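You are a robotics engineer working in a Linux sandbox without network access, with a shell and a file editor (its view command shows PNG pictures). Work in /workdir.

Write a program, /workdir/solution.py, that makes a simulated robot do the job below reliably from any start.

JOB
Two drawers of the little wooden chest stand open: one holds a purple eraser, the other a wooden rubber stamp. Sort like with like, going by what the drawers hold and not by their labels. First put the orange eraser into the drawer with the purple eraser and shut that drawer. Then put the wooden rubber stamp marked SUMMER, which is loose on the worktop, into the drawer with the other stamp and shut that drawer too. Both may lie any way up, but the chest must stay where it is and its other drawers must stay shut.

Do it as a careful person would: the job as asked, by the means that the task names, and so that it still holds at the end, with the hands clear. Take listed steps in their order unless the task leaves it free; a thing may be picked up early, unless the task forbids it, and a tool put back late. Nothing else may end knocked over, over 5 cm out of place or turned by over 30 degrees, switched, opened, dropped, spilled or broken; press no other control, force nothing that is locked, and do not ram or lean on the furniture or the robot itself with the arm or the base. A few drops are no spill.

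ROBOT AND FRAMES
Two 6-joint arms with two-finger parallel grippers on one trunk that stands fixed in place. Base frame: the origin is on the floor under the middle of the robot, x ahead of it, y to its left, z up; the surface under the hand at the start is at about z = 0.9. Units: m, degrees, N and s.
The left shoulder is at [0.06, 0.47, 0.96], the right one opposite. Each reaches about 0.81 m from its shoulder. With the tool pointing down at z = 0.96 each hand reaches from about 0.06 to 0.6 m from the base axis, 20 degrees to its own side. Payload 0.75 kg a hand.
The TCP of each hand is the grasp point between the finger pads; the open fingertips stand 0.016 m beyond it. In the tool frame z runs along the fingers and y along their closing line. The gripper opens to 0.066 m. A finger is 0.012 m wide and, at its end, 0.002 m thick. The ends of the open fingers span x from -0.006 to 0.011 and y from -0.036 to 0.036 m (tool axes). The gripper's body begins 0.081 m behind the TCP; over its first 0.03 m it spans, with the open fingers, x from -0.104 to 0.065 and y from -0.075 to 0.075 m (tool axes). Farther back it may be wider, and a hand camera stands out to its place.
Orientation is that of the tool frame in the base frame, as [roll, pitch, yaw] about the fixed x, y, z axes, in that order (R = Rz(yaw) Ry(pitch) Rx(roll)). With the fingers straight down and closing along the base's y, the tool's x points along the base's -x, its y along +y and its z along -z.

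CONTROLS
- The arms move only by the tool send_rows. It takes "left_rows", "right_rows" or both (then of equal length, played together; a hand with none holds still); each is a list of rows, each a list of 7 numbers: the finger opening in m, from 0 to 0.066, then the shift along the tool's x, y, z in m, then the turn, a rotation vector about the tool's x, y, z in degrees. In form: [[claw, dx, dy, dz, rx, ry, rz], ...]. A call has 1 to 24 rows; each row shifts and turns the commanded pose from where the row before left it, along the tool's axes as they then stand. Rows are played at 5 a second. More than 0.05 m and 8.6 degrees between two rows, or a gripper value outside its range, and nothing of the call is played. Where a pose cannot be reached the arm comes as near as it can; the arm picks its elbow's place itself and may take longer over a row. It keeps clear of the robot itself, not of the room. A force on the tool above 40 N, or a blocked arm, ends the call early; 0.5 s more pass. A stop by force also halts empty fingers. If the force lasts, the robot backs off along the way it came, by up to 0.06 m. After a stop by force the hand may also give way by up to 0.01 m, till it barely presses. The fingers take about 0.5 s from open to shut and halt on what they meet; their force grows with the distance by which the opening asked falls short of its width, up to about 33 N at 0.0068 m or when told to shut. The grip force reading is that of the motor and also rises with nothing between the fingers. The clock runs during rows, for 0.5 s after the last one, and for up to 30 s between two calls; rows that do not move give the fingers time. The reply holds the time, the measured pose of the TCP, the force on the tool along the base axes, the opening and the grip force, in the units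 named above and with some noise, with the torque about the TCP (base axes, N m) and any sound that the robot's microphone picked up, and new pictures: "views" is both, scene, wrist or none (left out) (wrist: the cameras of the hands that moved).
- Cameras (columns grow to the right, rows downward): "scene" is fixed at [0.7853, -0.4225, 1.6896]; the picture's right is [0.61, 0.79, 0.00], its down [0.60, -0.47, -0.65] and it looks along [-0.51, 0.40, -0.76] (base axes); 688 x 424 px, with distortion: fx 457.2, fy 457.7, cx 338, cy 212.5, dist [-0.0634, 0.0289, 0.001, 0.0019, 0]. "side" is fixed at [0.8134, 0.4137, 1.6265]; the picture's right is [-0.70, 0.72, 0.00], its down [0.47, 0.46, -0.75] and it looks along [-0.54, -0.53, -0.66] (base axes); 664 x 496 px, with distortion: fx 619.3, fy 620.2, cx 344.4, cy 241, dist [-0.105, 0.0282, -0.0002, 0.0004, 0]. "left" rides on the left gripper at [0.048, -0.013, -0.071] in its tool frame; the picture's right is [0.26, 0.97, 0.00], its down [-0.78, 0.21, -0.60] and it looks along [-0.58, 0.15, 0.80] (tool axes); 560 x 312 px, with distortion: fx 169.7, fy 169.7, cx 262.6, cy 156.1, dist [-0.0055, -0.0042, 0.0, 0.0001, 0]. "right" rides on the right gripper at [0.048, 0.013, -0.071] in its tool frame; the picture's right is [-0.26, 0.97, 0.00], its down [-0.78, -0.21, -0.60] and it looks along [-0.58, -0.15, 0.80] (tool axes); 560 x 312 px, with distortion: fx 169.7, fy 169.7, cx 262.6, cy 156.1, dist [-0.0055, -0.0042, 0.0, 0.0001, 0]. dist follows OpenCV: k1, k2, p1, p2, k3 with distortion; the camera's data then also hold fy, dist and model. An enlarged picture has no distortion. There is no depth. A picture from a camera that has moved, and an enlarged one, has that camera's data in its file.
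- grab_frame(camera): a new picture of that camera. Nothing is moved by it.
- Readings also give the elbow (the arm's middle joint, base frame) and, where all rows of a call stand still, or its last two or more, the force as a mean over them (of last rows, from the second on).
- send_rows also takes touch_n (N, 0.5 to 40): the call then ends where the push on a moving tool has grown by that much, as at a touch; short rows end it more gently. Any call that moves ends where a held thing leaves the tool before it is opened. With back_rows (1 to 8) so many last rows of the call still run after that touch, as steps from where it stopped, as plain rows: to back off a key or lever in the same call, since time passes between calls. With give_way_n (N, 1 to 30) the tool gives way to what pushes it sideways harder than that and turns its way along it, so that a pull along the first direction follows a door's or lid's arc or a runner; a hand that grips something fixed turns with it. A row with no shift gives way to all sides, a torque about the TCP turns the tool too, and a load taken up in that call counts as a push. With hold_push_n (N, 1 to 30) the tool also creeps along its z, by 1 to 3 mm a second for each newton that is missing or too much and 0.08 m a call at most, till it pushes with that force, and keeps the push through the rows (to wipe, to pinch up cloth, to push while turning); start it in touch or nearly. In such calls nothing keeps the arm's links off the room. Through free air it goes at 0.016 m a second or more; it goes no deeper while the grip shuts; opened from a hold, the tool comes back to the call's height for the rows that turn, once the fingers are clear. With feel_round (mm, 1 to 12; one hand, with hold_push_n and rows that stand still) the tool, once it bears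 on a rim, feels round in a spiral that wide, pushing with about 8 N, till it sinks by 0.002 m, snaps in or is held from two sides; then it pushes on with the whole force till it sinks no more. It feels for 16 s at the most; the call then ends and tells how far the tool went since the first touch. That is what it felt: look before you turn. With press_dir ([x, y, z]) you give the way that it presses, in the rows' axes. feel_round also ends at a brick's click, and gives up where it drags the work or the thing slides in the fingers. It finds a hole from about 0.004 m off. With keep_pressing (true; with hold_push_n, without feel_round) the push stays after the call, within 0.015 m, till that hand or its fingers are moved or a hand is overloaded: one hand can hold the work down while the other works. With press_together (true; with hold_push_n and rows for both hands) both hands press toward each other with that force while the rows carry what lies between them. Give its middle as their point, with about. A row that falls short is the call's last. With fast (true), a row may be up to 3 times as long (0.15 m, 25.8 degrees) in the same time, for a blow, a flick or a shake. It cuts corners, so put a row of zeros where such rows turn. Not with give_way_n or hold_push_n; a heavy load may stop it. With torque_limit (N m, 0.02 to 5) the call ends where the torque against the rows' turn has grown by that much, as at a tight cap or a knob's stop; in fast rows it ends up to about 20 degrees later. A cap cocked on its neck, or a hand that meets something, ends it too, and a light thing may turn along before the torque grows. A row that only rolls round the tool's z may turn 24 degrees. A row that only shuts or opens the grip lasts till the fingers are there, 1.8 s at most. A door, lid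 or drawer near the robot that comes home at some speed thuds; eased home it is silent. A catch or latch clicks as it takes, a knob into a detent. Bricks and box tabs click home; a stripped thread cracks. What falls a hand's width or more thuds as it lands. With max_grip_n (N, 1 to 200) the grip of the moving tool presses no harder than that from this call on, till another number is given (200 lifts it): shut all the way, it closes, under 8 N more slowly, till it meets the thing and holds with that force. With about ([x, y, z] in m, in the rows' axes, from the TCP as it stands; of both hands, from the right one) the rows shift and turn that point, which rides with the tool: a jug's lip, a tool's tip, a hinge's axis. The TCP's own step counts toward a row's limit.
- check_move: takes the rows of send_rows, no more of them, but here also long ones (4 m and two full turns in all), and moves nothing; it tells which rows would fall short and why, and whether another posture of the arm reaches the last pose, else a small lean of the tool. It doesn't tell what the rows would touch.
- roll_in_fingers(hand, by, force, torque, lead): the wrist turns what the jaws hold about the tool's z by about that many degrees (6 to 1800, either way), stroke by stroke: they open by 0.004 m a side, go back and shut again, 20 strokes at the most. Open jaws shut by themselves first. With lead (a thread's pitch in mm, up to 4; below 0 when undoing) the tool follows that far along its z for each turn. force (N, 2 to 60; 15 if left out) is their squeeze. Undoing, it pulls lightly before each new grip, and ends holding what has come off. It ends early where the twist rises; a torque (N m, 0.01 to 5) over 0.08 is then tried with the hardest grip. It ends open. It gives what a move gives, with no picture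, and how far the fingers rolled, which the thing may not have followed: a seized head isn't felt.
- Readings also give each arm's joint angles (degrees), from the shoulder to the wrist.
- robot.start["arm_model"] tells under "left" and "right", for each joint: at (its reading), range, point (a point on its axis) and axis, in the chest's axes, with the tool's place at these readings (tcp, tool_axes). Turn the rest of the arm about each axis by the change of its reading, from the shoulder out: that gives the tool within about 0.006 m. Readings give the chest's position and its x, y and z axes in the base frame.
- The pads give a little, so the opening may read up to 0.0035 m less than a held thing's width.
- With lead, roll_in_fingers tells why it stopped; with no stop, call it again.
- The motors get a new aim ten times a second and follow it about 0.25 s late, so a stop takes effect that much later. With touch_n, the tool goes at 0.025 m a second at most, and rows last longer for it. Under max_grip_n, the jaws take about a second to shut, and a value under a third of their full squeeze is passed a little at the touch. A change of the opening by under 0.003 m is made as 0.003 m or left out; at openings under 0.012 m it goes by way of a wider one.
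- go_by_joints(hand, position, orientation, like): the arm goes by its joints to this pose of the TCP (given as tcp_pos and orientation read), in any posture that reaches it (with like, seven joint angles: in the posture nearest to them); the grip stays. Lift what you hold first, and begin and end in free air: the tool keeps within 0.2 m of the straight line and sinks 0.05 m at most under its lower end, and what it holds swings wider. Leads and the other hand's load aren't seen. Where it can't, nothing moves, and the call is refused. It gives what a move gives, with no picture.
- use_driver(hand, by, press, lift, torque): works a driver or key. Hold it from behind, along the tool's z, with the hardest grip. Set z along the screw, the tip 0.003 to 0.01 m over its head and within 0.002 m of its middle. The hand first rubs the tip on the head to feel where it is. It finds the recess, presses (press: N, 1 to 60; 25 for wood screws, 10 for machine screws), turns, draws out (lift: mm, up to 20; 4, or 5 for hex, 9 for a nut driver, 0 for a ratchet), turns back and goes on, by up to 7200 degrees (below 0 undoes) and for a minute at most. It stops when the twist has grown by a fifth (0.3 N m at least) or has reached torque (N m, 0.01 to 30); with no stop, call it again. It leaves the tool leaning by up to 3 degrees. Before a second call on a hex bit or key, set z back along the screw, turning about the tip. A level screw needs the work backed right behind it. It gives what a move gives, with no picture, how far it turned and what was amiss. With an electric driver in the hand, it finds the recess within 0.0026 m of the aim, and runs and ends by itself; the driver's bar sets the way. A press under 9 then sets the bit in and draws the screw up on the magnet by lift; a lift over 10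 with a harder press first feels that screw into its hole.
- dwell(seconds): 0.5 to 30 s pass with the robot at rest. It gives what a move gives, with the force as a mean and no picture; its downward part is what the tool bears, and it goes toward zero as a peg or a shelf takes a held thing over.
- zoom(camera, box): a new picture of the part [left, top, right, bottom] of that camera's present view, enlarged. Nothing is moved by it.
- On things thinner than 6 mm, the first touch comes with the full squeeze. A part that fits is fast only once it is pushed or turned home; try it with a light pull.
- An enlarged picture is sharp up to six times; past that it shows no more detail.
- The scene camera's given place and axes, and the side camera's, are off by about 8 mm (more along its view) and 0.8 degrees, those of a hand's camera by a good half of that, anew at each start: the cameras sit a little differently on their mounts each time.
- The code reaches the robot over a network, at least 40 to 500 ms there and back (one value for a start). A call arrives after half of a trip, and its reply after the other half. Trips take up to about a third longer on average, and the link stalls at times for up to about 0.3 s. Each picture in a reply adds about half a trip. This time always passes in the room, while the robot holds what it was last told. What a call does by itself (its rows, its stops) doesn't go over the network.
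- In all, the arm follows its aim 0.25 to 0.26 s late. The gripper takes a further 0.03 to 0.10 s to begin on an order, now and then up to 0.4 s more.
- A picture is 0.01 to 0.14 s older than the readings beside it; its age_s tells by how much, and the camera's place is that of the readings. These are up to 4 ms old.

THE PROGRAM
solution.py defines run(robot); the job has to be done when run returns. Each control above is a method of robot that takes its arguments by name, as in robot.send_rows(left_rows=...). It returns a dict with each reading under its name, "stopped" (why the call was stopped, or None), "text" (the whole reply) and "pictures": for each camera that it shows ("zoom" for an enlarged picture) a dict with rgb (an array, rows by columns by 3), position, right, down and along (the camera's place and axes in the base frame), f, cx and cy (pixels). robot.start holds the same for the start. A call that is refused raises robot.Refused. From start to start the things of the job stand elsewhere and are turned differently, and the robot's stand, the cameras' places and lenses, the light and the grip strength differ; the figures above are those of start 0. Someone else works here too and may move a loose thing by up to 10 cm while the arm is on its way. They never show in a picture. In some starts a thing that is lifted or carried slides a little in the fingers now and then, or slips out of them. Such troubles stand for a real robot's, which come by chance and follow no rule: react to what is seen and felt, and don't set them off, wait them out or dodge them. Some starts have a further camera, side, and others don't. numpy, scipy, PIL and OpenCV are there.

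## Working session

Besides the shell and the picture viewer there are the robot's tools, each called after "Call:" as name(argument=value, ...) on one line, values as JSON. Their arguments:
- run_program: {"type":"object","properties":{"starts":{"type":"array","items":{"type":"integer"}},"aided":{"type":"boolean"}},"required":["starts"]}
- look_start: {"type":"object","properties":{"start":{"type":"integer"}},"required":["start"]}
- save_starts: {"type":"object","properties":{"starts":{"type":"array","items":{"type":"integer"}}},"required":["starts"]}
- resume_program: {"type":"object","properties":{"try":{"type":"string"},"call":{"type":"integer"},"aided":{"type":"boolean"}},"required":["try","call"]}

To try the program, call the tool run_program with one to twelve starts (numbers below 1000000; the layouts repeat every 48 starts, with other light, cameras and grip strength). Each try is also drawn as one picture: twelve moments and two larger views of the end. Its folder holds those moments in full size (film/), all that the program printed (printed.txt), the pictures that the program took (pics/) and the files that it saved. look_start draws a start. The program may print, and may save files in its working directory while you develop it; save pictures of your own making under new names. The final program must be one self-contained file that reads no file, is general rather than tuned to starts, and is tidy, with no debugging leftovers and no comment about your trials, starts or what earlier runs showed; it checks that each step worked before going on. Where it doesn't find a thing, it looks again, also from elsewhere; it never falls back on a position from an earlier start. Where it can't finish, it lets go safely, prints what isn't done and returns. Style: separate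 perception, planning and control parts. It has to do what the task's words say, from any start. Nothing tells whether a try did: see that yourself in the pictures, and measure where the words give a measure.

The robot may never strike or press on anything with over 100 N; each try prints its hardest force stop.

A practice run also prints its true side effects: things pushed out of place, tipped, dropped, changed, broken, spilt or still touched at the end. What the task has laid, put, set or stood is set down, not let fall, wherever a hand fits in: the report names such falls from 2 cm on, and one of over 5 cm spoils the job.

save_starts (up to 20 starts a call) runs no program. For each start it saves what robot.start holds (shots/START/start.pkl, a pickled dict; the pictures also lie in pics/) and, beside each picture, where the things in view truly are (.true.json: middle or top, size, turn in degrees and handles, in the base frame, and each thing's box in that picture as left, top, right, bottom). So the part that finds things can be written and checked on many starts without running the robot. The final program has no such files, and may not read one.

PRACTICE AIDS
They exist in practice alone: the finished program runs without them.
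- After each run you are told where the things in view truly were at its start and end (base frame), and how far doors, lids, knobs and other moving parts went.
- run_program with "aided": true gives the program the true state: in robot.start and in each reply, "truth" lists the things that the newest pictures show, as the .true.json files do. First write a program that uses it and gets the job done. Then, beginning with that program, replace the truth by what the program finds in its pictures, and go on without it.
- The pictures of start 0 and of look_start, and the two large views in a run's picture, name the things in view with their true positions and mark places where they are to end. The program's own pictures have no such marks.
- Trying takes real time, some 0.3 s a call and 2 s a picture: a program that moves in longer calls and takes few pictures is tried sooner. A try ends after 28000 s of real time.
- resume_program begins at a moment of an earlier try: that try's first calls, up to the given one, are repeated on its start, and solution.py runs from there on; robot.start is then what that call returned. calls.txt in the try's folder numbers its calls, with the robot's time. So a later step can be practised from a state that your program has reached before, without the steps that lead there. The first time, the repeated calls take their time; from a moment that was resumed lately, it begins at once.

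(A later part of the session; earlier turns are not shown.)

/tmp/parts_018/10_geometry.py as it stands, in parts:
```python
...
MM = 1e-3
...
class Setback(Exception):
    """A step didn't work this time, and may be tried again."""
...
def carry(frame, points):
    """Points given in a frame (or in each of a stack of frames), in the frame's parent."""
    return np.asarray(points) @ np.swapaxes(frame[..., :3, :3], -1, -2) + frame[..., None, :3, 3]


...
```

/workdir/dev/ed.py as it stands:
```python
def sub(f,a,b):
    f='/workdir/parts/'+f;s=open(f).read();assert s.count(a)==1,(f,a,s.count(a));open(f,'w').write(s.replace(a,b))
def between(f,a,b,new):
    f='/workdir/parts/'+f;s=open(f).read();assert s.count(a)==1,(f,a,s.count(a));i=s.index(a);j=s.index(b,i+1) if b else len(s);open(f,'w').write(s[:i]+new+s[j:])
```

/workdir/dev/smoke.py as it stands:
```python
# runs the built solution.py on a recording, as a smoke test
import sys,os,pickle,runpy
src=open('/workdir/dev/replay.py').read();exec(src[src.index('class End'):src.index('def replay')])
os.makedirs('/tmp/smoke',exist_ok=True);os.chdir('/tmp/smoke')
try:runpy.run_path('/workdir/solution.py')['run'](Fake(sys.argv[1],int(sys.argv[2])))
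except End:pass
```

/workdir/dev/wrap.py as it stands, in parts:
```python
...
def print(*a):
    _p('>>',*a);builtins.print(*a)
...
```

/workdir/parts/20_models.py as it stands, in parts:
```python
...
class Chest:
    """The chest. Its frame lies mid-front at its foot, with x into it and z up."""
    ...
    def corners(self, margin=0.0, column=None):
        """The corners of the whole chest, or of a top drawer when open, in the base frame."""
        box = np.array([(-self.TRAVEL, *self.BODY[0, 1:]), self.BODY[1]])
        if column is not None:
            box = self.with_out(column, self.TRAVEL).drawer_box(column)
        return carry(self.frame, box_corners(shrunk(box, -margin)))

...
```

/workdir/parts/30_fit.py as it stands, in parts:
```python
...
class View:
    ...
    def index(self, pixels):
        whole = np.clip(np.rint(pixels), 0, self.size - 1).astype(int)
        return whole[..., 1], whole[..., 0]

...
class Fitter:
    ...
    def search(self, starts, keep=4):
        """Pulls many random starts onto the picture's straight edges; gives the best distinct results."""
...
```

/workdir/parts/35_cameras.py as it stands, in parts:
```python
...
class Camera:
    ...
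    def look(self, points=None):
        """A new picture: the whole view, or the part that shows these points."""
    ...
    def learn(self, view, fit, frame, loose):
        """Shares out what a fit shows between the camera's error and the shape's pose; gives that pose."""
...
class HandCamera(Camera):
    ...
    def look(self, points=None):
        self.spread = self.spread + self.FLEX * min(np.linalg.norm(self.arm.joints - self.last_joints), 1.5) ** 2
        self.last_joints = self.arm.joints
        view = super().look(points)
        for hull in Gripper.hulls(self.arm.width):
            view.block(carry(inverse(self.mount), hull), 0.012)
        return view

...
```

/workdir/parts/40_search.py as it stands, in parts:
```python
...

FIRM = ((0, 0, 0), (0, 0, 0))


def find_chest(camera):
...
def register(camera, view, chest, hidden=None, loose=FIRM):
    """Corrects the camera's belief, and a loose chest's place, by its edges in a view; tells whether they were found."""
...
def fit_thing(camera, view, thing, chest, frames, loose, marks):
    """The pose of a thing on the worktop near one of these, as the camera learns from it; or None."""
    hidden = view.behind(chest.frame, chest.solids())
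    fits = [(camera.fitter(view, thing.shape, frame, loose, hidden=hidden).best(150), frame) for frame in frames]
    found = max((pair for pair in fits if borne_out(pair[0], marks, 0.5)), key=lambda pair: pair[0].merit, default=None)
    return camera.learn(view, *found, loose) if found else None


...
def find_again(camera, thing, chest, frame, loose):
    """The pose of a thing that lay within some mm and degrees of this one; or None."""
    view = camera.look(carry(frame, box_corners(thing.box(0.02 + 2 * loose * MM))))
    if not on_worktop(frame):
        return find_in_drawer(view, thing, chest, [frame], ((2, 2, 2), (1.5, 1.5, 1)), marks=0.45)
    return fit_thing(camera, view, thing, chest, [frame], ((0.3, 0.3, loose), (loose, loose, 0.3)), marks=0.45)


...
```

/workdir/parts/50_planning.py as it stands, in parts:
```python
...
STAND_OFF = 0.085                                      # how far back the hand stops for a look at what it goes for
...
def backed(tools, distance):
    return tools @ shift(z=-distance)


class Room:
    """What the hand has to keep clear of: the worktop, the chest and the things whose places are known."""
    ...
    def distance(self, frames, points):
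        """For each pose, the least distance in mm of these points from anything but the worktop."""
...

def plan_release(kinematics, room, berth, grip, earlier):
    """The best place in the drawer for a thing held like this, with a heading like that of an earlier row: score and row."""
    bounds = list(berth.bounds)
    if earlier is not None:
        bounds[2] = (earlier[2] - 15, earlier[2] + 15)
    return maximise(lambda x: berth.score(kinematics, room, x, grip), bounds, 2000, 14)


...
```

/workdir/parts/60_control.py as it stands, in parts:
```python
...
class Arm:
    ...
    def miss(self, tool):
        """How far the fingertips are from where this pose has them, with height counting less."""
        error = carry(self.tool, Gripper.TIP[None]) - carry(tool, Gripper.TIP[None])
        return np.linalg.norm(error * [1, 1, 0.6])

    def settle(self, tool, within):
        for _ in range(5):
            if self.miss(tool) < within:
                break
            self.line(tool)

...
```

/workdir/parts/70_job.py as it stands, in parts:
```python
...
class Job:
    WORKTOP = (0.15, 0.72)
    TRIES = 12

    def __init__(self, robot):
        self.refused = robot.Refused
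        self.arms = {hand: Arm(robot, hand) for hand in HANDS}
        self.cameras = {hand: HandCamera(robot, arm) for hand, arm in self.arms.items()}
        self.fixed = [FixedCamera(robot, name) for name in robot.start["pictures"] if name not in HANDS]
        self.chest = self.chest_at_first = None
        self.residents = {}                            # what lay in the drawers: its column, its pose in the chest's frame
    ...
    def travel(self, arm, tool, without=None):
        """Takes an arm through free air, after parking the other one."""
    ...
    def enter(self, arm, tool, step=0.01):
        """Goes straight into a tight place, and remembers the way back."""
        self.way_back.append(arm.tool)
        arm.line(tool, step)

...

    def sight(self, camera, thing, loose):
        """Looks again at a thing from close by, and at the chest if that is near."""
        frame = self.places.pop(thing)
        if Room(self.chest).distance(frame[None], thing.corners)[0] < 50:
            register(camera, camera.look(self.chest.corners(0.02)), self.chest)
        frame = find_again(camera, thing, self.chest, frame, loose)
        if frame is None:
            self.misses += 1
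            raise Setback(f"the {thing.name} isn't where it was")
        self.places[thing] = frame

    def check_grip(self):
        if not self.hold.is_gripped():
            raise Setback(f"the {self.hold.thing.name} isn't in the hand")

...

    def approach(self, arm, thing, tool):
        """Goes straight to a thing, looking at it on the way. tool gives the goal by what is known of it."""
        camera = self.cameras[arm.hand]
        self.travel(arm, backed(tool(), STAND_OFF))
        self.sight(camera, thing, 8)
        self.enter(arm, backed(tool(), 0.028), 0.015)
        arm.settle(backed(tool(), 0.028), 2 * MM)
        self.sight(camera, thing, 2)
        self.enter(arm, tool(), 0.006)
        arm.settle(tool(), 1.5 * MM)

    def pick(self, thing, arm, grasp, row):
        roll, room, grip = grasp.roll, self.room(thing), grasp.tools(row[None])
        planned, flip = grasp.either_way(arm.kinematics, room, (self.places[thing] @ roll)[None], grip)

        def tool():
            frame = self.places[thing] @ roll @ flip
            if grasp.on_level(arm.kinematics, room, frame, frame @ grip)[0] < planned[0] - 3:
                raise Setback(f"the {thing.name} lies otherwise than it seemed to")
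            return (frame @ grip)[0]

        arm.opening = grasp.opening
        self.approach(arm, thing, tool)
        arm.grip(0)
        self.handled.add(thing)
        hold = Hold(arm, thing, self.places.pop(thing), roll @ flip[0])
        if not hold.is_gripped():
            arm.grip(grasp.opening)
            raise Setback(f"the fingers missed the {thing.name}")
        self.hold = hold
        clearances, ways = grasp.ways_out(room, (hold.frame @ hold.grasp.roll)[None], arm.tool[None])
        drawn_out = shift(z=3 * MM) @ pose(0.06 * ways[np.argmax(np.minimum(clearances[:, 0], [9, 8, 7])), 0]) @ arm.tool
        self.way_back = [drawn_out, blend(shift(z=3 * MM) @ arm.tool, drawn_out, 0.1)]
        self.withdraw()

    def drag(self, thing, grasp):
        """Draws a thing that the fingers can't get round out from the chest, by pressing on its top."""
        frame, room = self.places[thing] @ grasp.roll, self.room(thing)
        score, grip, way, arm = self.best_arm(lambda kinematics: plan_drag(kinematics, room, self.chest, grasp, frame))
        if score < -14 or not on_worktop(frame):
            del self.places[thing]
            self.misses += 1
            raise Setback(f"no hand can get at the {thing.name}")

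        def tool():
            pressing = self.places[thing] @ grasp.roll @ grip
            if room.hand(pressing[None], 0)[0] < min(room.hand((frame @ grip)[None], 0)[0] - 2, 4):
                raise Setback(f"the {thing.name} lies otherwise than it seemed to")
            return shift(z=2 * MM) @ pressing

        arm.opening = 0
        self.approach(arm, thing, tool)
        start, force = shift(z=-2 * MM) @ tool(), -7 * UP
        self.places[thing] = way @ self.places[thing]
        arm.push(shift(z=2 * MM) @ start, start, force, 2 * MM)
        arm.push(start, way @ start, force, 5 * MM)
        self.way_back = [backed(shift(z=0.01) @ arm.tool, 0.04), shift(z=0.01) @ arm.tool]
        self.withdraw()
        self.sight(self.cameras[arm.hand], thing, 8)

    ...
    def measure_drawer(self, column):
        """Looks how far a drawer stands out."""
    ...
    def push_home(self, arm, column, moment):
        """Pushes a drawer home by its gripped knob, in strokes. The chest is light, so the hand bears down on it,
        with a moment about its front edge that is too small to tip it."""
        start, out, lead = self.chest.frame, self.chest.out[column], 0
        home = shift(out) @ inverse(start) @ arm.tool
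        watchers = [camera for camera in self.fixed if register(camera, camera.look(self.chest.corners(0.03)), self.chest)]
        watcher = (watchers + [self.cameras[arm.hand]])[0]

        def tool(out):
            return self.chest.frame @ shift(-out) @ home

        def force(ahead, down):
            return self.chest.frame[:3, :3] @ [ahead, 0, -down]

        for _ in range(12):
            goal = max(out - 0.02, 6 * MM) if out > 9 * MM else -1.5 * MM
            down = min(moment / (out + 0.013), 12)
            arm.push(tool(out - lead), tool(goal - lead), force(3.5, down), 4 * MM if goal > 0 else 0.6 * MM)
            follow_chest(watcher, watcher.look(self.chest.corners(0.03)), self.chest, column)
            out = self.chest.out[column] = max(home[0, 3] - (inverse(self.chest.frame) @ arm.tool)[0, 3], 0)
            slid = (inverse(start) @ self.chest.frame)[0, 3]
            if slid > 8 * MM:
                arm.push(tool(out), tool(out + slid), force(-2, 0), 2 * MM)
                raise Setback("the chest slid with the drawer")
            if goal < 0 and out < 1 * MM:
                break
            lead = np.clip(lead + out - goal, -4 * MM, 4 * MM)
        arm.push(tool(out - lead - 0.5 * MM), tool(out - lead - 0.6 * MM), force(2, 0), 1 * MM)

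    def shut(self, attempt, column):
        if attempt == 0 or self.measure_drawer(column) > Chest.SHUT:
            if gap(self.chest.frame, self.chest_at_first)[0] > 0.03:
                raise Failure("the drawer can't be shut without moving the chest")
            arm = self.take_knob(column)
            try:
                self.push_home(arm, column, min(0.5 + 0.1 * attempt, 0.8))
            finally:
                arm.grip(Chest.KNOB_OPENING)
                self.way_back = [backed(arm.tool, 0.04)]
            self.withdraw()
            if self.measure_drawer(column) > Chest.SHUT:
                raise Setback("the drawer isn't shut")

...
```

```bash
cd /workdir && python - <<'E'
exec(open('/workdir/dev/ed.py').read())
sub('40_search.py','''FIRM = ((0, 0, 0), (0, 0, 0))
''','''FIRM = ((0, 0, 0), (0, 0, 0))
MOVABLE = ((0.3, 0.3, 40), (100, 100, 0.3))            # where a loose thing lay is no guide to a camera's own place
''')
sub('40_search.py','return camera.learn(view, *found, loose) if found else None','return camera.learn(view, *found, MOVABLE) if found else None')
between('70_job.py','    def sight(','    def check_grip(','''    def sight(self, arm, thing, goal, loose):
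        """Looks again at a thing from close by, and at the chest if that is near the thing or the hand's goal."""
        camera, frame = self.cameras[arm.hand], self.places.pop(thing)
        points = np.r_[carry(frame, thing.corners), carry(goal, Room.BODY_POINTS)]
        if Room(self.chest).distance(np.eye(4)[None], points)[0] < 49:
            register(camera, camera.look(self.chest.corners(0.02)), self.chest)
        frame = find_again(camera, thing, self.chest, frame, loose)
        if frame is None:
            self.misses += 1
            raise Setback(f"the {thing.name} isn't where it was")
        self.places[thing] = frame

''')
between('70_job.py','    def approach(','    def pick(','''    def approach(self, arm, thing, tool):
        """Goes straight to a thing, looking at it on the way. tool gives the goal by what is known of it."""
        self.travel(arm, backed(tool(), STAND_OFF))
        self.sight(arm, thing, tool(), 8)
        self.enter(arm, backed(tool(), 0.028), 0.015)
        arm.settle(backed(tool(), 0.028), 2 * MM)
        self.sight(arm, thing, tool(), 3)
        if arm.miss(backed(tool(), 0.028)) > 8 * MM:
            raise Setback(f"the {thing.name} has moved")
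        self.enter(arm, tool(), 0.006)
        arm.settle(tool(), 1.5 * MM)

''')
sub('70_job.py','self.sight(self.cameras[arm.hand], thing, 8)','self.sight(arm, thing, arm.tool, 8)')
sub('70_job.py','if attempt == 0 or self.measure_drawer(column) > Chest.SHUT:','if self.measure_drawer(column) > Chest.SHUT:')
sub('70_job.py','force(2, 0), 1 * MM)','force(2.7, 0), 1 * MM)')
sub('70_job.py','TRIES = 12','TRIES = 18')
E
dev/build.sh dev && timeout 400 python dev/smoke.py 023_start209 40 | tail -3; tail -4 /tmp/smoke/log.txt | cut -c1-200
```

```text
Trying again: the right arm didn't follow.
DIVERGED 30 zoom go_by_joints
cpu 28 calls 29
[28] plan_pick -> right  [-11.3  12. ] None
[28] pick orange eraser right  [-11.3  12. ]
>> Trying again: the right arm didn't follow.
>> cpu 28 calls 29
```

```bash
cd /workdir; cat > dev/summ2.py <<'E'
# summary of dev runs: dev/summ2.py 024
import glob,sys,re
for f in sorted(glob.glob(f'/workdir/runs/{sys.argv[1]}_start*/log.txt')):
    L=open(f).read().split('\n');print('==',f.split('/')[-2])
    for i,l in enumerate(L):
        if re.search(r'Trying|Giving|Traceback|TEXT|REFUSED|keeps its|parked',l):print('  ',i+1,l.strip()[:150])
    print('   picks',sum('] pick ' in l for l in L),'rel',[l.split()[1] for l in L if 'plan_release' in l],'last',[l[l.index('T['):l.index(' ff')] for l in L if 'push T' in l][-1:])
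E
```

```text
(no output)
```

Call:
run_program(starts=[243,275,254,269,281,257,268,276], aided=true)

```text
start 243: the program ran to its end; ended at 412 s after 199 calls; force stops 0; side effects: none; picture: runs/024_start243/film.png
truly, at the start (base frame, m): eraser middle [0.461, -0.113, 0.906], turned 129.0 degrees; tags drawer middle [0.568, 0.021, 0.97], slid to 0.075 (shut 0.0, open 0.075); summer stamp middle [0.462, 0.293, 0.913], turned -14.0 degrees; inside of the gems drawer top [0.571, 0.1, 0.958], turned -90.0 degrees; gems drawer middle [0.568, 0.1, 0.97], slid to 0.075 (shut 0.0, open 0.075); school stamp middle [0.59, 0.1, 0.971], turned -90.0 degrees; eraser middle [0.59, 0.022, 0.964], turned -90.0 degrees; buttons drawer middle [0.643, 0.179, 0.97], slid to 0.0 (shut 0.0, open 0.075); studs drawer middle [0.643, 0.179, 0.92], slid to 0.0 (shut 0.0, open 0.075); trim chest middle [0.65, 0.1, 0.952], turned -90.0 degrees; top right drawer unit drawer middle [0.527, -0.45, 0.779], slid to 0.0 (shut 0.0, open 0.475)
truly, at the end (base frame, m): eraser middle [0.63, 0.02, 0.964], turned -60.0 degrees; inside of the tags drawer top [0.649, 0.02, 0.958], turned -90.0 degrees; tags drawer middle [0.647, 0.02, 0.97], slid to 0.0011 (shut 0.0, open 0.075); summer stamp middle [0.636, 0.096, 0.971], turned -87.0 degrees; inside of the gems drawer top [0.65, 0.099, 0.958], turned -90.0 degrees; gems drawer middle [0.647, 0.099, 0.97], slid to 0.0 (shut 0.0, open 0.075); foam square middle [0.583, 0.456, 0.901], turned -90.0 degrees; foam square middle [0.583, 0.443, 0.901], turned -90.0 degrees; foam square middle [0.583, 0.431, 0.901], turned -90.0 degrees; foam square middle [0.583, 0.419, 0.901], turned -90.0 degrees; foam square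 middle [0.595, 0.456, 0.901], turned -90.0 degrees; foam square middle [0.595, 0.443, 0.901], turned -90.0 degrees; foam square middle [0.595, 0.431, 0.901], turned -90.0 degrees; foam square middle [0.595, 0.419, 0.901], turned -90.0 degrees; foam square middle [0.595, 0.406, 0.901], turned -90.0 degrees; foam square middle [0.595, 0.394, 0.901], turned -90.0 degrees
truly, parts that move: tags drawer slides from 0 (shut) to 75 (open) mm: 75 at the start, 1.1 to 75 on the way, 1.1 at the end; gems drawer slides from 0 (shut) to 75 (open) mm: 75 at the start, -0 to 75 on the way, 0 at the end; buttons drawer slides from 0 (shut) to 75 (open) mm: 0 at the start, 0 to 0 on the way, 0 at the end; studs drawer slides from 0 (shut) to 75 (open) mm: 0 at the start, 0 to 0 on the way, 0 at the end; top right drawer unit drawer slides from 0 (shut) to 475 (open) mm: 0 at the start, 0 to 0 on the way, 0 at the end; scraps drawer slides from 0 (shut) to 75 (open) mm: 0 at the start, 0 to 0 on the way, 0 at the end; top middle drawer unit drawer slides from 0 (shut) to 475 (open) mm: 0 at the start, 0 to 0 on the way, 0 at the end; spares drawer slides from 0 (shut) to 75 (open) mm: 0 at the start, 0 to 0 on the way, 0 at the end
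Done: put the orange eraser with the purple eraser
Done: shut the purple eraser's drawer
Trying again: the left arm stopped in row 12 (left hand): the held thing left the tool.
Done: put the SUMMER stamp with the other stamp
Trying again: the drawer isn't shut.
Done: shut the other stamp's drawer
cpu 95 calls 199

start 275: the program ran to its end; ended at 416 s after 211 calls; force stops 0; side effects: none; picture: runs/024_start275/film.png
truly, at the start (base frame, m): eraser middle [0.437, -0.17, 0.906], turned 53.0 degrees; inside of the tags drawer top [0.571, 0.021, 0.958], turned -90.0 degrees; tags drawer middle [0.568, 0.021, 0.97], slid to 0.075 (shut 0.0, open 0.075); summer stamp middle [0.503, 0.154, 0.913], turned 168.0 degrees; inside of the gems drawer top [0.571, 0.1, 0.958], turned -90.0 degrees; gems drawer middle [0.568, 0.1, 0.97], slid to 0.075 (shut 0.0, open 0.075); school stamp middle [0.59, 0.1, 0.971], turned -90.0 degrees; eraser middle [0.59, 0.022, 0.964], turned -90.0 degrees; buttons drawer middle [0.643, 0.179, 0.97], slid to 0.0 (shut 0.0, open 0.075); top right drawer unit drawer middle [0.527, -0.45, 0.779], slid to 0.0 (shut 0.0, open 0.475)
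truly, at the end (base frame, m): eraser middle [0.632, 0.018, 0.97], turned -44.0 degrees; inside of the tags drawer top [0.649, 0.022, 0.958], turned -90.0 degrees; tags drawer middle [0.646, 0.022, 0.97], slid to 0.0 (shut 0.0, open 0.075); summer stamp middle [0.63, 0.099, 0.971], turned 95.0 degrees; inside of the gems drawer top [0.649, 0.1, 0.958], turned -90.0 degrees; gems drawer middle [0.646, 0.1, 0.97], slid to 0.0 (shut 0.0, open 0.075); foam square middle [0.595, 0.394, 0.901], turned -90.0 degrees; foam square middle [0.595, 0.381, 0.901], turned -90.0 degrees; foam square middle [0.608, 0.394, 0.901], turned -90.0 degrees
truly, parts that move: tags drawer slides from 0 (shut) to 75 (open) mm: 75 at the start, 0 to 75 on the way, 0 at the end; gems drawer slides from 0 (shut) to 75 (open) mm: 75 at the start, -0 to 75 on the way, 0 at the end; buttons drawer slides from 0 (shut) to 75 (open) mm: 0 at the start, 0 to 0 on the way, 0 at the end; top right drawer unit drawer slides from 0 (shut) to 475 (open) mm: 0 at the start, 0 to 0 on the way, 0 at the end; scraps drawer slides from 0 (shut) to 75 (open) mm: 0 at the start, 0 to 0 on the way, 0 at the end; studs drawer slides from 0 (shut) to 75 (open) mm: 0 at the start, 0 to 0 on the way, 0 at the end; top middle drawer unit drawer slides from 0 (shut) to 475 (open) mm: 0 at the start, 0 to 0 on the way, 0 at the end; spares drawer slides from 0 (shut) to 75 (open) mm: 0 at the start, 0 to 0 on the way, 0 at the end
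Done: put the orange eraser with the purple eraser
Done: shut the purple eraser's drawer
Trying again: the SUMMER stamp isn't where it was.
Done: put the SUMMER stamp with the other stamp
Done: shut the other stamp's drawer
cpu 98 calls 211

start 254: the program ran to its end; ended at 431 s after 172 calls; force stops 0; side effects: none; picture: runs/024_start254/film.png
truly, at the start (base frame, m): eraser middle [0.453, -0.156, 0.906], turned -24.0 degrees; inside of the tags drawer top [0.521, 0.071, 0.958], turned -90.0 degrees; tags drawer middle [0.518, 0.071, 0.97], slid to 0.075 (shut 0.0, open 0.075); summer stamp middle [0.434, 0.263, 0.913], turned -82.0 degrees; inside of the gems drawer top [0.521, 0.15, 0.958], turned -90.0 degrees; gems drawer middle [0.518, 0.15, 0.97], slid to 0.075 (shut 0.0, open 0.075); school stamp middle [0.54, 0.15, 0.971], turned -90.0 degrees; eraser middle [0.54, 0.072, 0.964], turned -90.0 degrees; buttons drawer middle [0.593, 0.229, 0.97], slid to 0.0 (shut 0.0, open 0.075); trim chest middle [0.6, 0.15, 0.952], turned -90.0 degrees; studs drawer middle [0.593, 0.229, 0.92], slid to 0.0 (shut 0.0, open 0.075); scraps drawer middle [0.593, 0.071, 0.92], slid to 0.0 (shut 0.0, open 0.075); foam square middle [0.558, 0.407, 0.901], turned -90.0 degrees; foam square middle [0.57, 0.394, 0.901], turned -90.0 degrees; foam square middle [0.545, 0.431, 0.901], turned -90.0 degrees; foam square middle [0.558, 0.419, 0.901], turned -90.0 degrees
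truly, at the end (base frame, m): eraser middle [0.58, 0.071, 0.969], turned -49.0 degrees; inside of the tags drawer top [0.599, 0.07, 0.958], turned -89.0 degrees; tags drawer middle [0.596, 0.07, 0.97], slid to 0.0 (shut 0.0, open 0.075); summer stamp middle [0.581, 0.152, 0.971], turned -89.0 degrees; inside of the gems drawer top [0.598, 0.149, 0.958], turned -89.0 degrees; gems drawer middle [0.596, 0.149, 0.97], slid to -0.0 (shut 0.0, open 0.075); foam square middle [0.533, 0.481, 0.901], turned -90.0 degrees; foam square middle [0.533, 0.469, 0.901], turned -90.0 degrees; foam square middle [0.533, 0.493, 0.901], turned -90.0 degrees; foam square middle [0.533, 0.506, 0.901], turned -90.0 degrees; foam square middle [0.545, 0.481, 0.901], turned -90.0 degrees; foam square middle [0.545, 0.469, 0.901], turned -90.0 degrees; foam square middle [0.545, 0.493, 0.901], turned -90.0 degrees; foam square middle [0.545, 0.456, 0.901], turned -90.0 degrees; foam square middle [0.545, 0.506, 0.901], turned -90.0 degrees; foam square middle [0.545, 0.444, 0.901], turned -90.0 degrees
truly, parts that move: tags drawer slides from 0 (shut) to 75 (open) mm: 75 at the start, -0 to 75 on the way, 0 at the end; gems drawer slides from 0 (shut) to 75 (open) mm: 75 at the start, -0 to 75 on the way, -0 at the end; buttons drawer slides from 0 (shut) to 75 (open) mm: 0 at the start, 0 to 0 on the way, 0 at the end; studs drawer slides from 0 (shut) to 75 (open) mm: 0 at the start, 0 to 0 on the way, 0 at the end; scraps drawer slides from 0 (shut) to 75 (open) mm: 0 at the start, 0 to 0 on the way, 0 at the end; spares drawer slides from 0 (shut) to 75 (open) mm: 0 at the start, 0 to 0 on the way, 0 at the end
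Trying again: the orange eraser isn't where it was.
Done: put the orange eraser with the purple eraser
Done: shut the purple eraser's drawer
Done: put the SUMMER stamp with the other stamp
Done: shut the other stamp's drawer
cpu 118 calls 172

start 269: the program ran to its end; ended at 439 s after 188 calls; force stops 0; side effects: none; picture: runs/024_start269/film.png
truly, at the start (base frame, m): eraser middle [0.414, -0.195, 0.906], turned -121.0 degrees; tags drawer middle [0.518, 0.071, 0.97], slid to 0.075 (shut 0.0, open 0.075); summer stamp middle [0.336, 0.256, 0.913], turned 157.0 degrees; inside of the gems drawer top [0.521, 0.15, 0.958], turned -90.0 degrees; gems drawer middle [0.518, 0.15, 0.97], slid to 0.075 (shut 0.0, open 0.075); school stamp middle [0.54, 0.15, 0.971], turned -90.0 degrees; eraser middle [0.54, 0.072, 0.964], turned -90.0 degrees; buttons drawer middle [0.593, 0.229, 0.97], slid to 0.0 (shut 0.0, open 0.075); trim chest middle [0.6, 0.15, 0.952], turned -90.0 degrees; studs drawer middle [0.593, 0.229, 0.92], slid to 0.0 (shut 0.0, open 0.075); foam square middle [0.558, 0.407, 0.901], turned -90.0 degrees; foam square middle [0.57, 0.394, 0.901], turned -90.0 degrees; foam square middle [0.545, 0.431, 0.901], turned -90.0 degrees; foam square middle [0.558, 0.419, 0.901], turned -90.0 degrees; foam square middle [0.57, 0.407, 0.901], turned -90.0 degrees
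truly, at the end (base frame, m): eraser middle [0.599, 0.063, 0.97], turned -42.0 degrees; tags drawer middle [0.614, 0.066, 0.97], slid to 0.0 (shut 0.0, open 0.075); summer stamp middle [0.598, 0.144, 0.971], turned 85.0 degrees; inside of the gems drawer top [0.614, 0.145, 0.958], turned -88.0 degrees; gems drawer middle [0.612, 0.145, 0.97], slid to 0.0003 (shut 0.0, open 0.075); foam square middle [0.533, 0.481, 0.901], turned -90.0 degrees; foam square middle [0.533, 0.469, 0.901], turned -90.0 degrees; foam square middle [0.533, 0.493, 0.901], turned -90.0 degrees; foam square middle [0.533, 0.506, 0.901], turned -90.0 degrees; foam square middle [0.545, 0.481, 0.901], turned -90.0 degrees; foam square middle [0.545, 0.469, 0.901], turned -90.0 degrees; foam square middle [0.545, 0.493, 0.901], turned -90.0 degrees; foam square middle [0.545, 0.456, 0.901], turned -90.0 degrees; foam square middle [0.545, 0.506, 0.901], turned -90.0 degrees; foam square middle [0.545, 0.444, 0.901], turned -90.0 degrees; foam square middle [0.545, 0.431, 0.901], turned -90.0 degrees
truly, parts that move: tags drawer slides from 0 (shut) to 75 (open) mm: 75 at the start, -0 to 75 on the way, 0 at the end; gems drawer slides from 0 (shut) to 75 (open) mm: 75 at the start, -0 to 75 on the way, 0.3 at the end; buttons drawer slides from 0 (shut) to 75 (open) mm: 0 at the start, 0 to 0 on the way, 0 at the end; studs drawer slides from 0 (shut) to 75 (open) mm: 0 at the start, 0 to 0 on the way, 0 at the end; spares drawer slides from 0 (shut) to 75 (open) mm: 0 at the start, 0 to 0 on the way, 0 at the end; scraps drawer slides from 0 (shut) to 75 (open) mm: 0 at the start, 0 to 0 on the way, 0 at the end
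Done: put the orange eraser with the purple eraser
Done: shut the purple eraser's drawer
Done: put the SUMMER stamp with the other stamp
Trying again: the chest slid with the drawer.
Done: shut the other stamp's drawer
cpu 81 calls 188

start 281: the program ran to its end; ended at 336 s after 173 calls; force stops 0; side effects: none; picture: runs/024_start281/film.png
truly, at the start (base frame, m): eraser middle [0.392, -0.073, 0.906], turned 64.0 degrees; inside of the tags drawer top [0.521, 0.071, 0.958], turned -90.0 degrees; tags drawer middle [0.518, 0.071, 0.97], slid to 0.075 (shut 0.0, open 0.075); summer stamp middle [0.486, 0.231, 0.913], turned 108.0 degrees; inside of the gems drawer top [0.521, 0.15, 0.958], turned -90.0 degrees; gems drawer middle [0.518, 0.15, 0.97], slid to 0.075 (shut 0.0, open 0.075); school stamp middle [0.54, 0.15, 0.971], turned -90.0 degrees; eraser middle [0.54, 0.072, 0.964], turned -90.0 degrees; buttons drawer middle [0.593, 0.229, 0.97], slid to 0.0 (shut 0.0, open 0.075); trim chest middle [0.6, 0.15, 0.952], turned -90.0 degrees; studs drawer middle [0.593, 0.229, 0.92], slid to 0.0 (shut 0.0, open 0.075); foam square middle [0.558, 0.407, 0.901], turned -90.0 degrees; foam square middle [0.545, 0.431, 0.901], turned -90.0 degrees; foam square middle [0.57, 0.394, 0.901], turned -90.0 degrees; foam square middle [0.558, 0.419, 0.901], turned -90.0 degrees; foam square middle [0.57, 0.407, 0.901], turned -90.0 degrees
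truly, at the end (base frame, m): eraser middle [0.581, 0.068, 0.97], turned -47.0 degrees; inside of the tags drawer top [0.6, 0.07, 0.958], turned -89.0 degrees; tags drawer middle [0.597, 0.07, 0.97], slid to 0.0 (shut 0.0, open 0.075); summer stamp middle [0.581, 0.148, 0.971], turned 87.0 degrees; inside of the gems drawer top [0.598, 0.149, 0.958], turned -89.0 degrees; gems drawer middle [0.596, 0.149, 0.97], slid to 0.0 (shut 0.0, open 0.075); foam square middle [0.533, 0.481, 0.901], turned -90.0 degrees; foam square middle [0.533, 0.469, 0.901], turned -90.0 degrees; foam square middle [0.533, 0.493, 0.901], turned -90.0 degrees; foam square middle [0.533, 0.506, 0.901], turned -90.0 degrees; foam square middle [0.545, 0.481, 0.901], turned -90.0 degrees; foam square middle [0.545, 0.469, 0.901], turned -90.0 degrees; foam square middle [0.545, 0.493, 0.901], turned -90.0 degrees; foam square middle [0.545, 0.456, 0.901], turned -90.0 degrees; foam square middle [0.545, 0.506, 0.901], turned -90.0 degrees; foam square middle [0.545, 0.444, 0.901], turned -90.0 degrees
truly, parts that move: tags drawer slides from 0 (shut) to 75 (open) mm: 75 at the start, -0 to 75 on the way, 0 at the end; gems drawer slides from 0 (shut) to 75 (open) mm: 75 at the start, -0 to 75 on the way, 0 at the end; buttons drawer slides from 0 (shut) to 75 (open) mm: 0 at the start, 0 to 0 on the way, 0 at the end; studs drawer slides from 0 (shut) to 75 (open) mm: 0 at the start, 0 to 0 on the way, 0 at the end; spares drawer slides from 0 (shut) to 75 (open) mm: 0 at the start, 0 to 0 on the way, 0 at the end; scraps drawer slides from 0 (shut) to 75 (open) mm: 0 at the start, 0 to 0 on the way, 0 at the end
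Done: put the orange eraser with the purple eraser
Done: shut the purple eraser's drawer
Done: put the SUMMER stamp with the other stamp
Done: shut the other stamp's drawer
cpu 88 calls 173

start 257: the program ran to its end; ended at 322 s after 187 calls; force stops 0; side effects: none; picture: runs/024_start257/film.png
truly, at the start (base frame, m): eraser middle [0.401, -0.194, 0.906], turned -113.0 degrees; inside of the tags drawer top [0.571, -0.129, 0.958], turned -90.0 degrees; tags drawer middle [0.568, -0.129, 0.97], slid to 0.075 (shut 0.0, open 0.075); summer stamp middle [0.5, 0.124, 0.913], turned -43.0 degrees; inside of the gems drawer top [0.571, -0.05, 0.958], turned -90.0 degrees; gems drawer middle [0.568, -0.05, 0.97], slid to 0.075 (shut 0.0, open 0.075); eraser middle [0.59, -0.128, 0.964], turned -90.0 degrees; school stamp middle [0.59, -0.05, 0.971], turned -90.0 degrees; foam square middle [0.583, 0.306, 0.901], turned -90.0 degrees; foam square middle [0.583, 0.293, 0.901], turned -90.0 degrees; foam square middle [0.595, 0.306, 0.901], turned -90.0 degrees; foam square middle [0.583, 0.281, 0.901], turned -90.0 degrees; foam square middle [0.595, 0.293, 0.901], turned -90.0 degrees; foam square middle [0.583, 0.268, 0.901], turned -90.0 degrees; foam square middle [0.608, 0.306, 0.901], turned -90.0 degrees; foam square middle [0.595, 0.281, 0.901], turned -90.0 degrees
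truly, at the end (base frame, m): eraser middle [0.629, -0.126, 0.97], turned 47.0 degrees; inside of the tags drawer top [0.646, -0.129, 0.958], turned -90.0 degrees; tags drawer middle [0.644, -0.129, 0.97], slid to 0.0015 (shut 0.0, open 0.075); summer stamp middle [0.626, -0.051, 0.971], turned -97.0 degrees; gems drawer middle [0.645, -0.05, 0.97], slid to 0.0 (shut 0.0, open 0.075); foam square middle [0.583, 0.306, 0.901], turned -90.0 degrees; foam square middle [0.583, 0.293, 0.901], turned -90.0 degrees; foam square middle [0.595, 0.306, 0.901], turned -90.0 degrees; foam square middle [0.583, 0.281, 0.901], turned -90.0 degrees
truly, parts that move: tags drawer slides from 0 (shut) to 75 (open) mm: 75 at the start, -0 to 75 on the way, 1.5 at the end; gems drawer slides from 0 (shut) to 75 (open) mm: 75 at the start, -0 to 75 on the way, 0 at the end; buttons drawer slides from 0 (shut) to 75 (open) mm: 0 at the start, 0 to 0 on the way, 0 at the end; top middle drawer unit drawer slides from 0 (shut) to 475 (open) mm: 0 at the start, 0 to 0 on the way, 0 at the end; scraps drawer slides from 0 (shut) to 75 (open) mm: 0 at the start, 0 to 0 on the way, 0 at the end; studs drawer slides from 0 (shut) to 75 (open) mm: 0 at the start, 0 to 0 on the way, 0 at the end; second middle drawer unit drawer slides from 0 (shut) to 475 (open) mm: 0 at the start, 0 to 0 on the way, 0 at the end; top right drawer unit drawer slides from 0 (shut) to 475 (open) mm: 0 at the start, 0 to 0 on the way, 0 at the end
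Done: put the orange eraser with the purple eraser
Done: shut the purple eraser's drawer
Done: put the SUMMER stamp with the other stamp
Done: shut the other stamp's drawer
cpu 69 calls 187

start 268: the program ran to its end; ended at 435 s after 215 calls; force stops 0; side effects: none; picture: runs/024_start268/film.png
truly, at the start (base frame, m): eraser middle [0.382, -0.256, 0.906], turned -32.0 degrees; inside of the tags drawer top [0.571, -0.129, 0.958], turned -90.0 degrees; tags drawer middle [0.568, -0.129, 0.97], slid to 0.075 (shut 0.0, open 0.075); summer stamp middle [0.521, 0.222, 0.913], turned 94.0 degrees; inside of the gems drawer top [0.571, -0.05, 0.958], turned -90.0 degrees; gems drawer middle [0.568, -0.05, 0.97], slid to 0.075 (shut 0.0, open 0.075); eraser middle [0.59, -0.128, 0.964], turned -90.0 degrees; school stamp middle [0.59, -0.05, 0.971], turned -90.0 degrees; foam square middle [0.583, 0.306, 0.901], turned -90.0 degrees; foam square middle [0.583, 0.293, 0.901], turned -90.0 degrees; foam square middle [0.595, 0.306, 0.901], turned -90.0 degrees; foam square middle [0.583, 0.281, 0.901], turned -90.0 degrees; foam square middle [0.595, 0.293, 0.901], turned -90.0 degrees; foam square middle [0.583, 0.268, 0.901], turned -90.0 degrees; foam square middle [0.608, 0.306, 0.901], turned -90.0 degrees; foam square middle [0.595, 0.281, 0.901], turned -90.0 degrees
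truly, at the end (base frame, m): eraser middle [0.63, -0.126, 0.97], turned 45.0 degrees; inside of the tags drawer top [0.647, -0.128, 0.958], turned -91.0 degrees; tags drawer middle [0.645, -0.128, 0.97], slid to 0.0001 (shut 0.0, open 0.075); summer stamp middle [0.628, -0.049, 0.971], turned 106.0 degrees; gems drawer middle [0.644, -0.049, 0.97], slid to 0.0011 (shut 0.0, open 0.075)
truly, parts that move: tags drawer slides from 0 (shut) to 75 (open) mm: 75 at the start, -0 to 75 on the way, 0.1 at the end; gems drawer slides from 0 (shut) to 75 (open) mm: 75 at the start, 1 to 75 on the way, 1.1 at the end; scraps drawer slides from 0 (shut) to 75 (open) mm: 0 at the start, 0 to 0 on the way, 0 at the end; buttons drawer slides from 0 (shut) to 75 (open) mm: 0 at the start, 0 to 0 on the way, 0 at the end; studs drawer slides from 0 (shut) to 75 (open) mm: 0 at the start, 0 to 0 on the way, 0 at the end; top middle drawer unit drawer slides from 0 (shut) to 475 (open) mm: 0 at the start, 0 to 0 on the way, 0 at the end; top right drawer unit drawer slides from 0 (shut) to 475 (open) mm: 0 at the start, 0 to 0 on the way, 0 at the end; second middle drawer unit drawer slides from 0 (shut) to 475 (open) mm: 0 at the start, 0 to 0 on the way, 0 at the end
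Trying again: the orange eraser isn't where it was.
Done: put the orange eraser with the purple eraser
Done: shut the purple eraser's drawer
Done: put the SUMMER stamp with the other stamp
Done: shut the other stamp's drawer
cpu 136 calls 215

start 276: the program ran to its end; ended at 316 s after 175 calls; force stops 0; side effects: none; picture: runs/024_start276/film.png
truly, at the start (base frame, m): eraser middle [0.494, -0.19, 0.906], turned -23.0 degrees; inside of the tags drawer top [0.571, -0.129, 0.958], turned -90.0 degrees; tags drawer middle [0.568, -0.129, 0.97], slid to 0.075 (shut 0.0, open 0.075); summer stamp middle [0.441, 0.025, 0.913], turned 66.0 degrees; inside of the gems drawer top [0.571, -0.05, 0.958], turned -90.0 degrees; gems drawer middle [0.568, -0.05, 0.97], slid to 0.075 (shut 0.0, open 0.075); eraser middle [0.59, -0.128, 0.964], turned -90.0 degrees; school stamp middle [0.59, -0.05, 0.971], turned -90.0 degrees; foam square middle [0.583, 0.306, 0.901], turned -90.0 degrees; foam square middle [0.583, 0.293, 0.901], turned -90.0 degrees; foam square middle [0.595, 0.306, 0.901], turned -90.0 degrees; foam square middle [0.583, 0.281, 0.901], turned -90.0 degrees; foam square middle [0.595, 0.293, 0.901], turned -90.0 degrees; foam square middle [0.583, 0.268, 0.901], turned -90.0 degrees; foam square middle [0.608, 0.306, 0.901], turned -90.0 degrees; foam square middle [0.595, 0.281, 0.901], turned -90.0 degrees
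truly, at the end (base frame, m): eraser middle [0.634, -0.12, 0.97], turned 0.0 degrees; inside of the tags drawer top [0.651, -0.127, 0.958], turned -90.0 degrees; tags drawer middle [0.648, -0.127, 0.97], slid to 0.0001 (shut 0.0, open 0.075); summer stamp middle [0.631, -0.047, 0.971], turned 62.0 degrees; inside of the gems drawer top [0.651, -0.048, 0.958], turned -90.0 degrees; gems drawer middle [0.649, -0.048, 0.97], slid to 0.0 (shut 0.0, open 0.075)
truly, parts that move: tags drawer slides from 0 (shut) to 75 (open) mm: 75 at the start, 0.1 to 75 on the way, 0.1 at the end; gems drawer slides from 0 (shut) to 75 (open) mm: 75 at the start, -0 to 75 on the way, 0 at the end; spares drawer slides from 0 (shut) to 75 (open) mm: 0 at the start, 0 to 0 on the way, -0 at the end; buttons drawer slides from 0 (shut) to 75 (open) mm: 0 at the start, 0 to 0 on the way, 0 at the end; studs drawer slides from 0 (shut) to 75 (open) mm: 0 at the start, 0 to 0 on the way, 0 at the end; top middle drawer unit drawer slides from 0 (shut) to 475 (open) mm: 0 at the start, 0 to 0 on the way, 0 at the end; scraps drawer slides from 0 (shut) to 75 (open) mm: 0 at the start, 0 to 0 on the way, 0 at the end; second middle drawer unit drawer slides from 0 (shut) to 475 (open) mm: 0 at the start, 0 to 0 on the way, 0 at the end
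Done: put the orange eraser with the purple eraser
Done: shut the purple eraser's drawer
Done: put the SUMMER stamp with the other stamp
Done: shut the other stamp's drawer
cpu 73 calls 175
```

```bash
cd /workdir; python dev/summ2.py 024; grep -nE "push T|drawer_out|shut |follow_chest|Trying" runs/024_start269/log.txt | cut -c1-175 | tail -32
```

```text
== 024_start243
   124 >> Trying again: the left arm stopped in row 12 (left hand): the held thing left the tool.
   210 >> Trying again: the drawer isn't shut.
   picks 4 rel ['2.1', '2.4', '2.2'] last ['T[1.1, -0.0] ch[654.  99. 952.] y-90 t0']
== 024_start254
   29 >> Trying again: the orange eraser isn't where it was.
   picks 4 rel ['4.9', '5.1'] last ['T[0.0, -0.0] ch[602. 149. 952.] y-89 t0']
== 024_start257
   picks 3 rel ['4.4', '1.3'] last ['T[1.5, -0.0] ch[652. -50. 952.] y-90 t0']
== 024_start268
   27 >> Trying again: the orange eraser isn't where it was.
   picks 4 rel ['4.7', '3.2', '0.2'] last ['T[0.1, 1.0] ch[652. -49. 952.] y-91 t0']
== 024_start269
   193 >> Trying again: the chest slid with the drawer.
   picks 3 rel ['4.7', '4.0'] last ['T[0.0, 0.2] ch[618. 145. 952.] y-88 t0']
== 024_start275
   137 >> Trying again: the SUMMER stamp isn't where it was.
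   picks 4 rel ['3.2', '4.4'] last ['T[0.0, 0.0] ch[653. 100. 952.] y-90 t0']
== 024_start276
   picks 2 rel ['2.8', '0.8'] last ['T[0.1, 0.0] ch[655. -48. 952.] y-90 t0']
== 024_start281
   picks 3 rel ['4.9', '4.6'] last ['T[0.0, -0.0] ch[602. 149. 952.] y-89 t0']
160:  [140] follow_chest left  -> True [552.8 141.4 900. ] rpy[0. 0. 2.]
162:  [141] follow_chest left  -> True [553.5 141.3 900. ] rpy[0. 0. 2.]
163:  [141] drawer_out   -> 0.0755 T[0, 75, 0] chest[0.603, 0.15, 0.952]
171:    [149] push T[0.0, 55.7] ch[604. 150. 952.] y-89 t0 ff [ 3.5  0.1 -5.6] e [-0.7 -0.7 -0.7] F [-11.3   8.4   3.3] w13.0
173:  [150] follow_chest scene  -> True [554. 141. 900.] rpy[0. 0. 2.]
174:    [151] push T[0.0, 34.1] ch[604. 150. 952.] y-89 t0 ff [ 3.5  0.1 -7.2] e [ 0.3 -0.5 -1.4] F [-10.8   8.5   5.8] w13.0
176:  [152] follow_chest scene  -> True [554.2 140.9 900. ] rpy[0. 0. 2.]
177:    [153] push T[0.0, 13.3] ch[604. 150. 952.] y-89 t0 ff [  3.5   0.1 -10.3] e [ 0.7 -0.4 -2.2] F [-10.9   7.    8.9] w13.0
179:  [154] follow_chest scene  -> True [554.5 140.9 900. ] rpy[0. 0. 2.]
180:    [155] push T[0.0, 3.3] ch[604. 150. 952.] y-89 t0 ff [  3.5   0.1 -12. ] e [ 1.3 -0.6 -2.3] F [-11.5   8.9   8.7] w13.0
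182:  [156] follow_chest scene  -> True [554.6 140.9 900. ] rpy[0. 0. 2.]
183:    [157] push T[0.0, -0.0] ch[606. 149. 952.] y-88 t0 ff [  3.5   0.1 -12. ] e [-0.3 -1.6 -2.8] F [-16.9  12.3  10.2] w13.0
185:  [158] follow_chest scene  -> True [556.6 140.3 900. ] rpy[0. 0. 2.]
186:    [159] push T[0.0, -0.0] ch[610. 147. 952.] y-88 t0 ff [  3.5   0.1 -12. ] e [-0.8 -2.5 -2.9] F [-17.1  10.7   9.5] w13.0
188:  [160] follow_chest scene  -> True [560.8 139.2 900. ] rpy[0. 0. 2.]
189:    [161] push T[0.0, -0.0] ch[617. 146. 952.] y-88 t0 ff [  3.5   0.1 -12. ] e [-0.6 -3.2 -3.2] F [-18.   10.6   9.6] w13.0
191:  [162] follow_chest scene  -> True [566.3 138.  900. ] rpy[0. 0. 2.]
192:    [163] push T[0.0, 14.8] ch[617. 146. 952.] y-88 t0 ff [-2.  -0.1  0. ] e [-1.9 -1.5 -2.5] F [ 16.5 -14.5  -4.9] w13.0
193:>> Trying again: the chest slid with the drawer.
195:[166] shut 1 1
197:  [168] follow_chest left  -> True [564.1 138.3 900. ] rpy[0. 0. 3.]
199:  [169] follow_chest left  -> True [565.  137.9 900. ] rpy[0. 0. 4.]
200:  [169] drawer_out   -> 0.0155 T[0, 15, 0] chest[0.617, 0.146, 0.952]
208:    [177] push T[0.0, 3.0] ch[617. 146. 952.] y-88 t0 ff [  3.5   0.2 -12. ] e [ 2.3 -0.3 -0.5] F [-11.3   7.7   9.5] w13.0
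210:  [178] follow_chest scene  -> True [565.1 137.8 900. ] rpy[0. 0. 4.]
211:    [179] push T[0.0, -0.0] ch[618. 145. 952.] y-88 t0 ff [  3.5   0.2 -12. ] e [ 1.1 -1.2 -0.9] F [-17.1  12.9  10.4] w13.0
213:  [180] follow_chest scene  -> True [566.4 137.3 900. ] rpy[0. 0. 4.]
214:    [181] push T[0.0, 0.2] ch[618. 145. 952.] y-88 t0 ff [2.7 0.2 0. ] e [ 1.4 -0.5 -0.9] F [-5.7  7.5 -0.1] w13.0
217:  [185] follow_chest left  -> True [566.6 136.7 900. ] rpy[0. 0. 4.]
219:  [186] follow_chest left  -> True [566.8 136.5 900. ] rpy[0. 0. 4.]
220:  [186] drawer_out   -> 0 T[0, 0, 0] chest[0.618, 0.145, 0.952]
221:>> Done: shut the other stamp's drawer
```

```bash
cd /workdir && sed -n '116,150p;196,226p' runs/024_start243/log.txt | grep -v "register\|line e\|follow_chest\|plan_push" | cut -c1-200; grep -E "push T|drawer_out" runs/024_start257/log.txt | sed -n 4,11p | cut -c1-150
```

```text
[102] plan_pick -> left  [-32.6  14.2] None
[102] pick SUMMER stamp left  [-32.6  14.2]
  [104] find_again left f44 mk 0.97 sh 0.91 n 147 su 0.8 corr [-1.   2.5  1.7] 1.0 -> [443.7 300.2 913.1] rpy[ -0.  -0. 167.] ERR [1.1 4.6 0.1] yaw-0 T(0)
  [106] find_again left f45 mk 0.97 sh 0.92 n 150 su 0.4 corr [ 0.7 -0.5 -0.2] 0.1 -> [445.  297.8 913.1] rpy[ -0.  -0. 167.] ERR [2.4 2.2 0.1] yaw-0 T(0)
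   STOP call 110 stopped in row 12 (left hand): the held thing left the tool; the commanded pose is now the measured one [-1.7, 1.8, 0.2] [1.4, 1.2, 3.5]
>> Trying again: the left arm stopped in row 12 (left hand): the held thing left the tool.
[111] locate SUMMER stamp
  [114] find_thing left f47 mk 0.97 sh 0.91 n 148 su 3.1 corr [-0.3  0.2 -1.3] 0.1 -> [443.1 297.  913. ] rpy[  0.   0. 163.] ERR [ 0.5 -0.6  0. ] yaw0 T(0)
  plan_stowing 1.6 [-31.8  12.1]
  plan_stowing -39.2 [ 47.3 -16.4]
  plan_stowing 1.6 [-37.4   0. ]
  plan_stowing -9.2 [ 47.3 -16.4]
[114] plan_pick -> left  [-31.8  12.1] None
[114] pick SUMMER stamp left  [-31.8  12.1]
  [116] find_again left f48 mk 0.97 sh 0.89 n 145 su 0.4 corr [ 0.2 -0.   0.8] 0.1 -> [442.8 297.6 913. ] rpy[  0.   0. 163.] ERR [ 0.2 -0.   0. ] yaw0 T(0)
  [118] find_again left f49 mk 0.97 sh 0.92 n 149 su 0.6 corr [ 0.1 -0.  -0.4] 0.0 -> [443.3 295.6 913. ] rpy[  0.   0. 163.] ERR [ 0.6 -2.   0. ] yaw-0 T(0)
[122] put_in other stamp
  [123] find_held left f50 mk 0.97 sh 0.89 n 104 su 0.7 -> [16.  -0.2 12. ] rpy[180.  32.  -1.] ERR [ 0.9 -1.7 -0.3] yaw-1 T(0)
  plan_release 2.4 [-38.9  -0.  -90.7 -13.4   3.3   7.7]
  [125] find_held left f51 mk 0.97 sh 0.81 n 94 su 0.2 -> [16.2 -0.2 11.9] rpy[180.  32.  -1.] ERR [-6.9 -2.2 -0.8] yaw-1 T(15)
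[126] lower  [-38.9  -0.  -90.7 -13.4   3.3   7.7]
  [128] find_held left f53 mk 0.96 sh 0.85 n 101 su 1.0 -> [16.7 -0.2 13.3] rpy[180.  28.  -0.] ERR [ 1.1 -2.5  2.4] yaw-0 T(17)
  plan_release 2.2 [-38.4  -0.  -91.  -22.    2.8   4. ]
[129] lower  [-38.4  -0.  -91.  -22.    2.8   4. ]
    [170] push T[1.1, 7.8] ch[650. 101. 952.] y-90 t0 ff [  3.5   0.  -12. ] e [ 1.6 -1.4 -0.4] F [-11.7   6.1   9.5] w12.9
    [172] push T[1.1, 1.8] ch[650. 101. 952.] y-90 t0 ff [  3.5   0.  -12. ] e [ 0.7 -1.8 -0.1] F [-10.9   6.    9.5] w12.9
    [174] push T[1.1, 1.8] ch[650. 101. 952.] y-90 t0 ff [2.7 0.  0. ] e [ 1.5 -1.9  0. ] F [-1.7  2.4  0.1] w12.9
  [179] drawer_out   -> 0.0015 T[1, 2, 0] chest[0.65, 0.101, 0.952]
>> Trying again: the drawer isn't shut.
[180] shut 1 1
  [183] drawer_out   -> 0.0015 T[1, 2, 0] chest[0.65, 0.101, 0.952]
    [190] push T[1.1, -0.0] ch[653. 100. 952.] y-90 t0 ff [  3.5   0.1 -12. ] e [ 1.6 -1.8 -0.6] F [-16.4  10.2   9.5] w12.9
    [192] push T[1.1, -0.0] ch[654.  99. 952.] y-90 t0 ff [2.7 0.1 0. ] e [ 0.8 -1.3 -0.3] F [-15.1  13.7   0. ] w12.9
  [72] drawer_out   -> 0.0753 T[75, 75, 0] chest[0.65, -0.05, 0.952]
    [79] push T[54.3, 75.0] ch[650. -50. 952.] y-90 t0 ff [ 3.5  0.  -5.7] e [ 0.4 -0.1 -0.2] F [-11.1  -8.1   5.9] w12.9
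    [81] push T[32.6, 75.0] ch[650. -50. 952.] y-90 t0 ff [ 3.5  0.1 -7.4] e [ 2.3  0.4 -0.1] F [-11.9  -8.6   6.4] w12.9
    [83] push T[11.3, 75.0] ch[650. -50. 952.] y-90 t0 ff [  3.5   0.1 -10.8] e [3.4 0.5 0. ] F [-12.4  -8.3   7.4] w12.9
    [85] push T[4.6, 75.0] ch[650. -50. 952.] y-90 t0 ff [  3.5   0.1 -12. ] e [ 4.3  0.4 -0.2] F [-11.4  -7.9   9.1] w12.9
    [87] push T[-0.0, 75.0] ch[650. -50. 952.] y-90 t0 ff [  3.5   0.1 -12. ] e [ 2.5  0.7 -0.1] F [-12.7  -7.4  10.3] w12.9
    [89] push T[1.5, 75.0] ch[650. -51. 952.] y-90 t0 ff [2.7 0.  0. ] e [1.6 0.1 0.2] F [-11.1  -9.    0.4] w12.9
  [94] drawer_out   -> 0.0008 T[2, 75, 0] chest[0.65, -0.051, 0.952]
```

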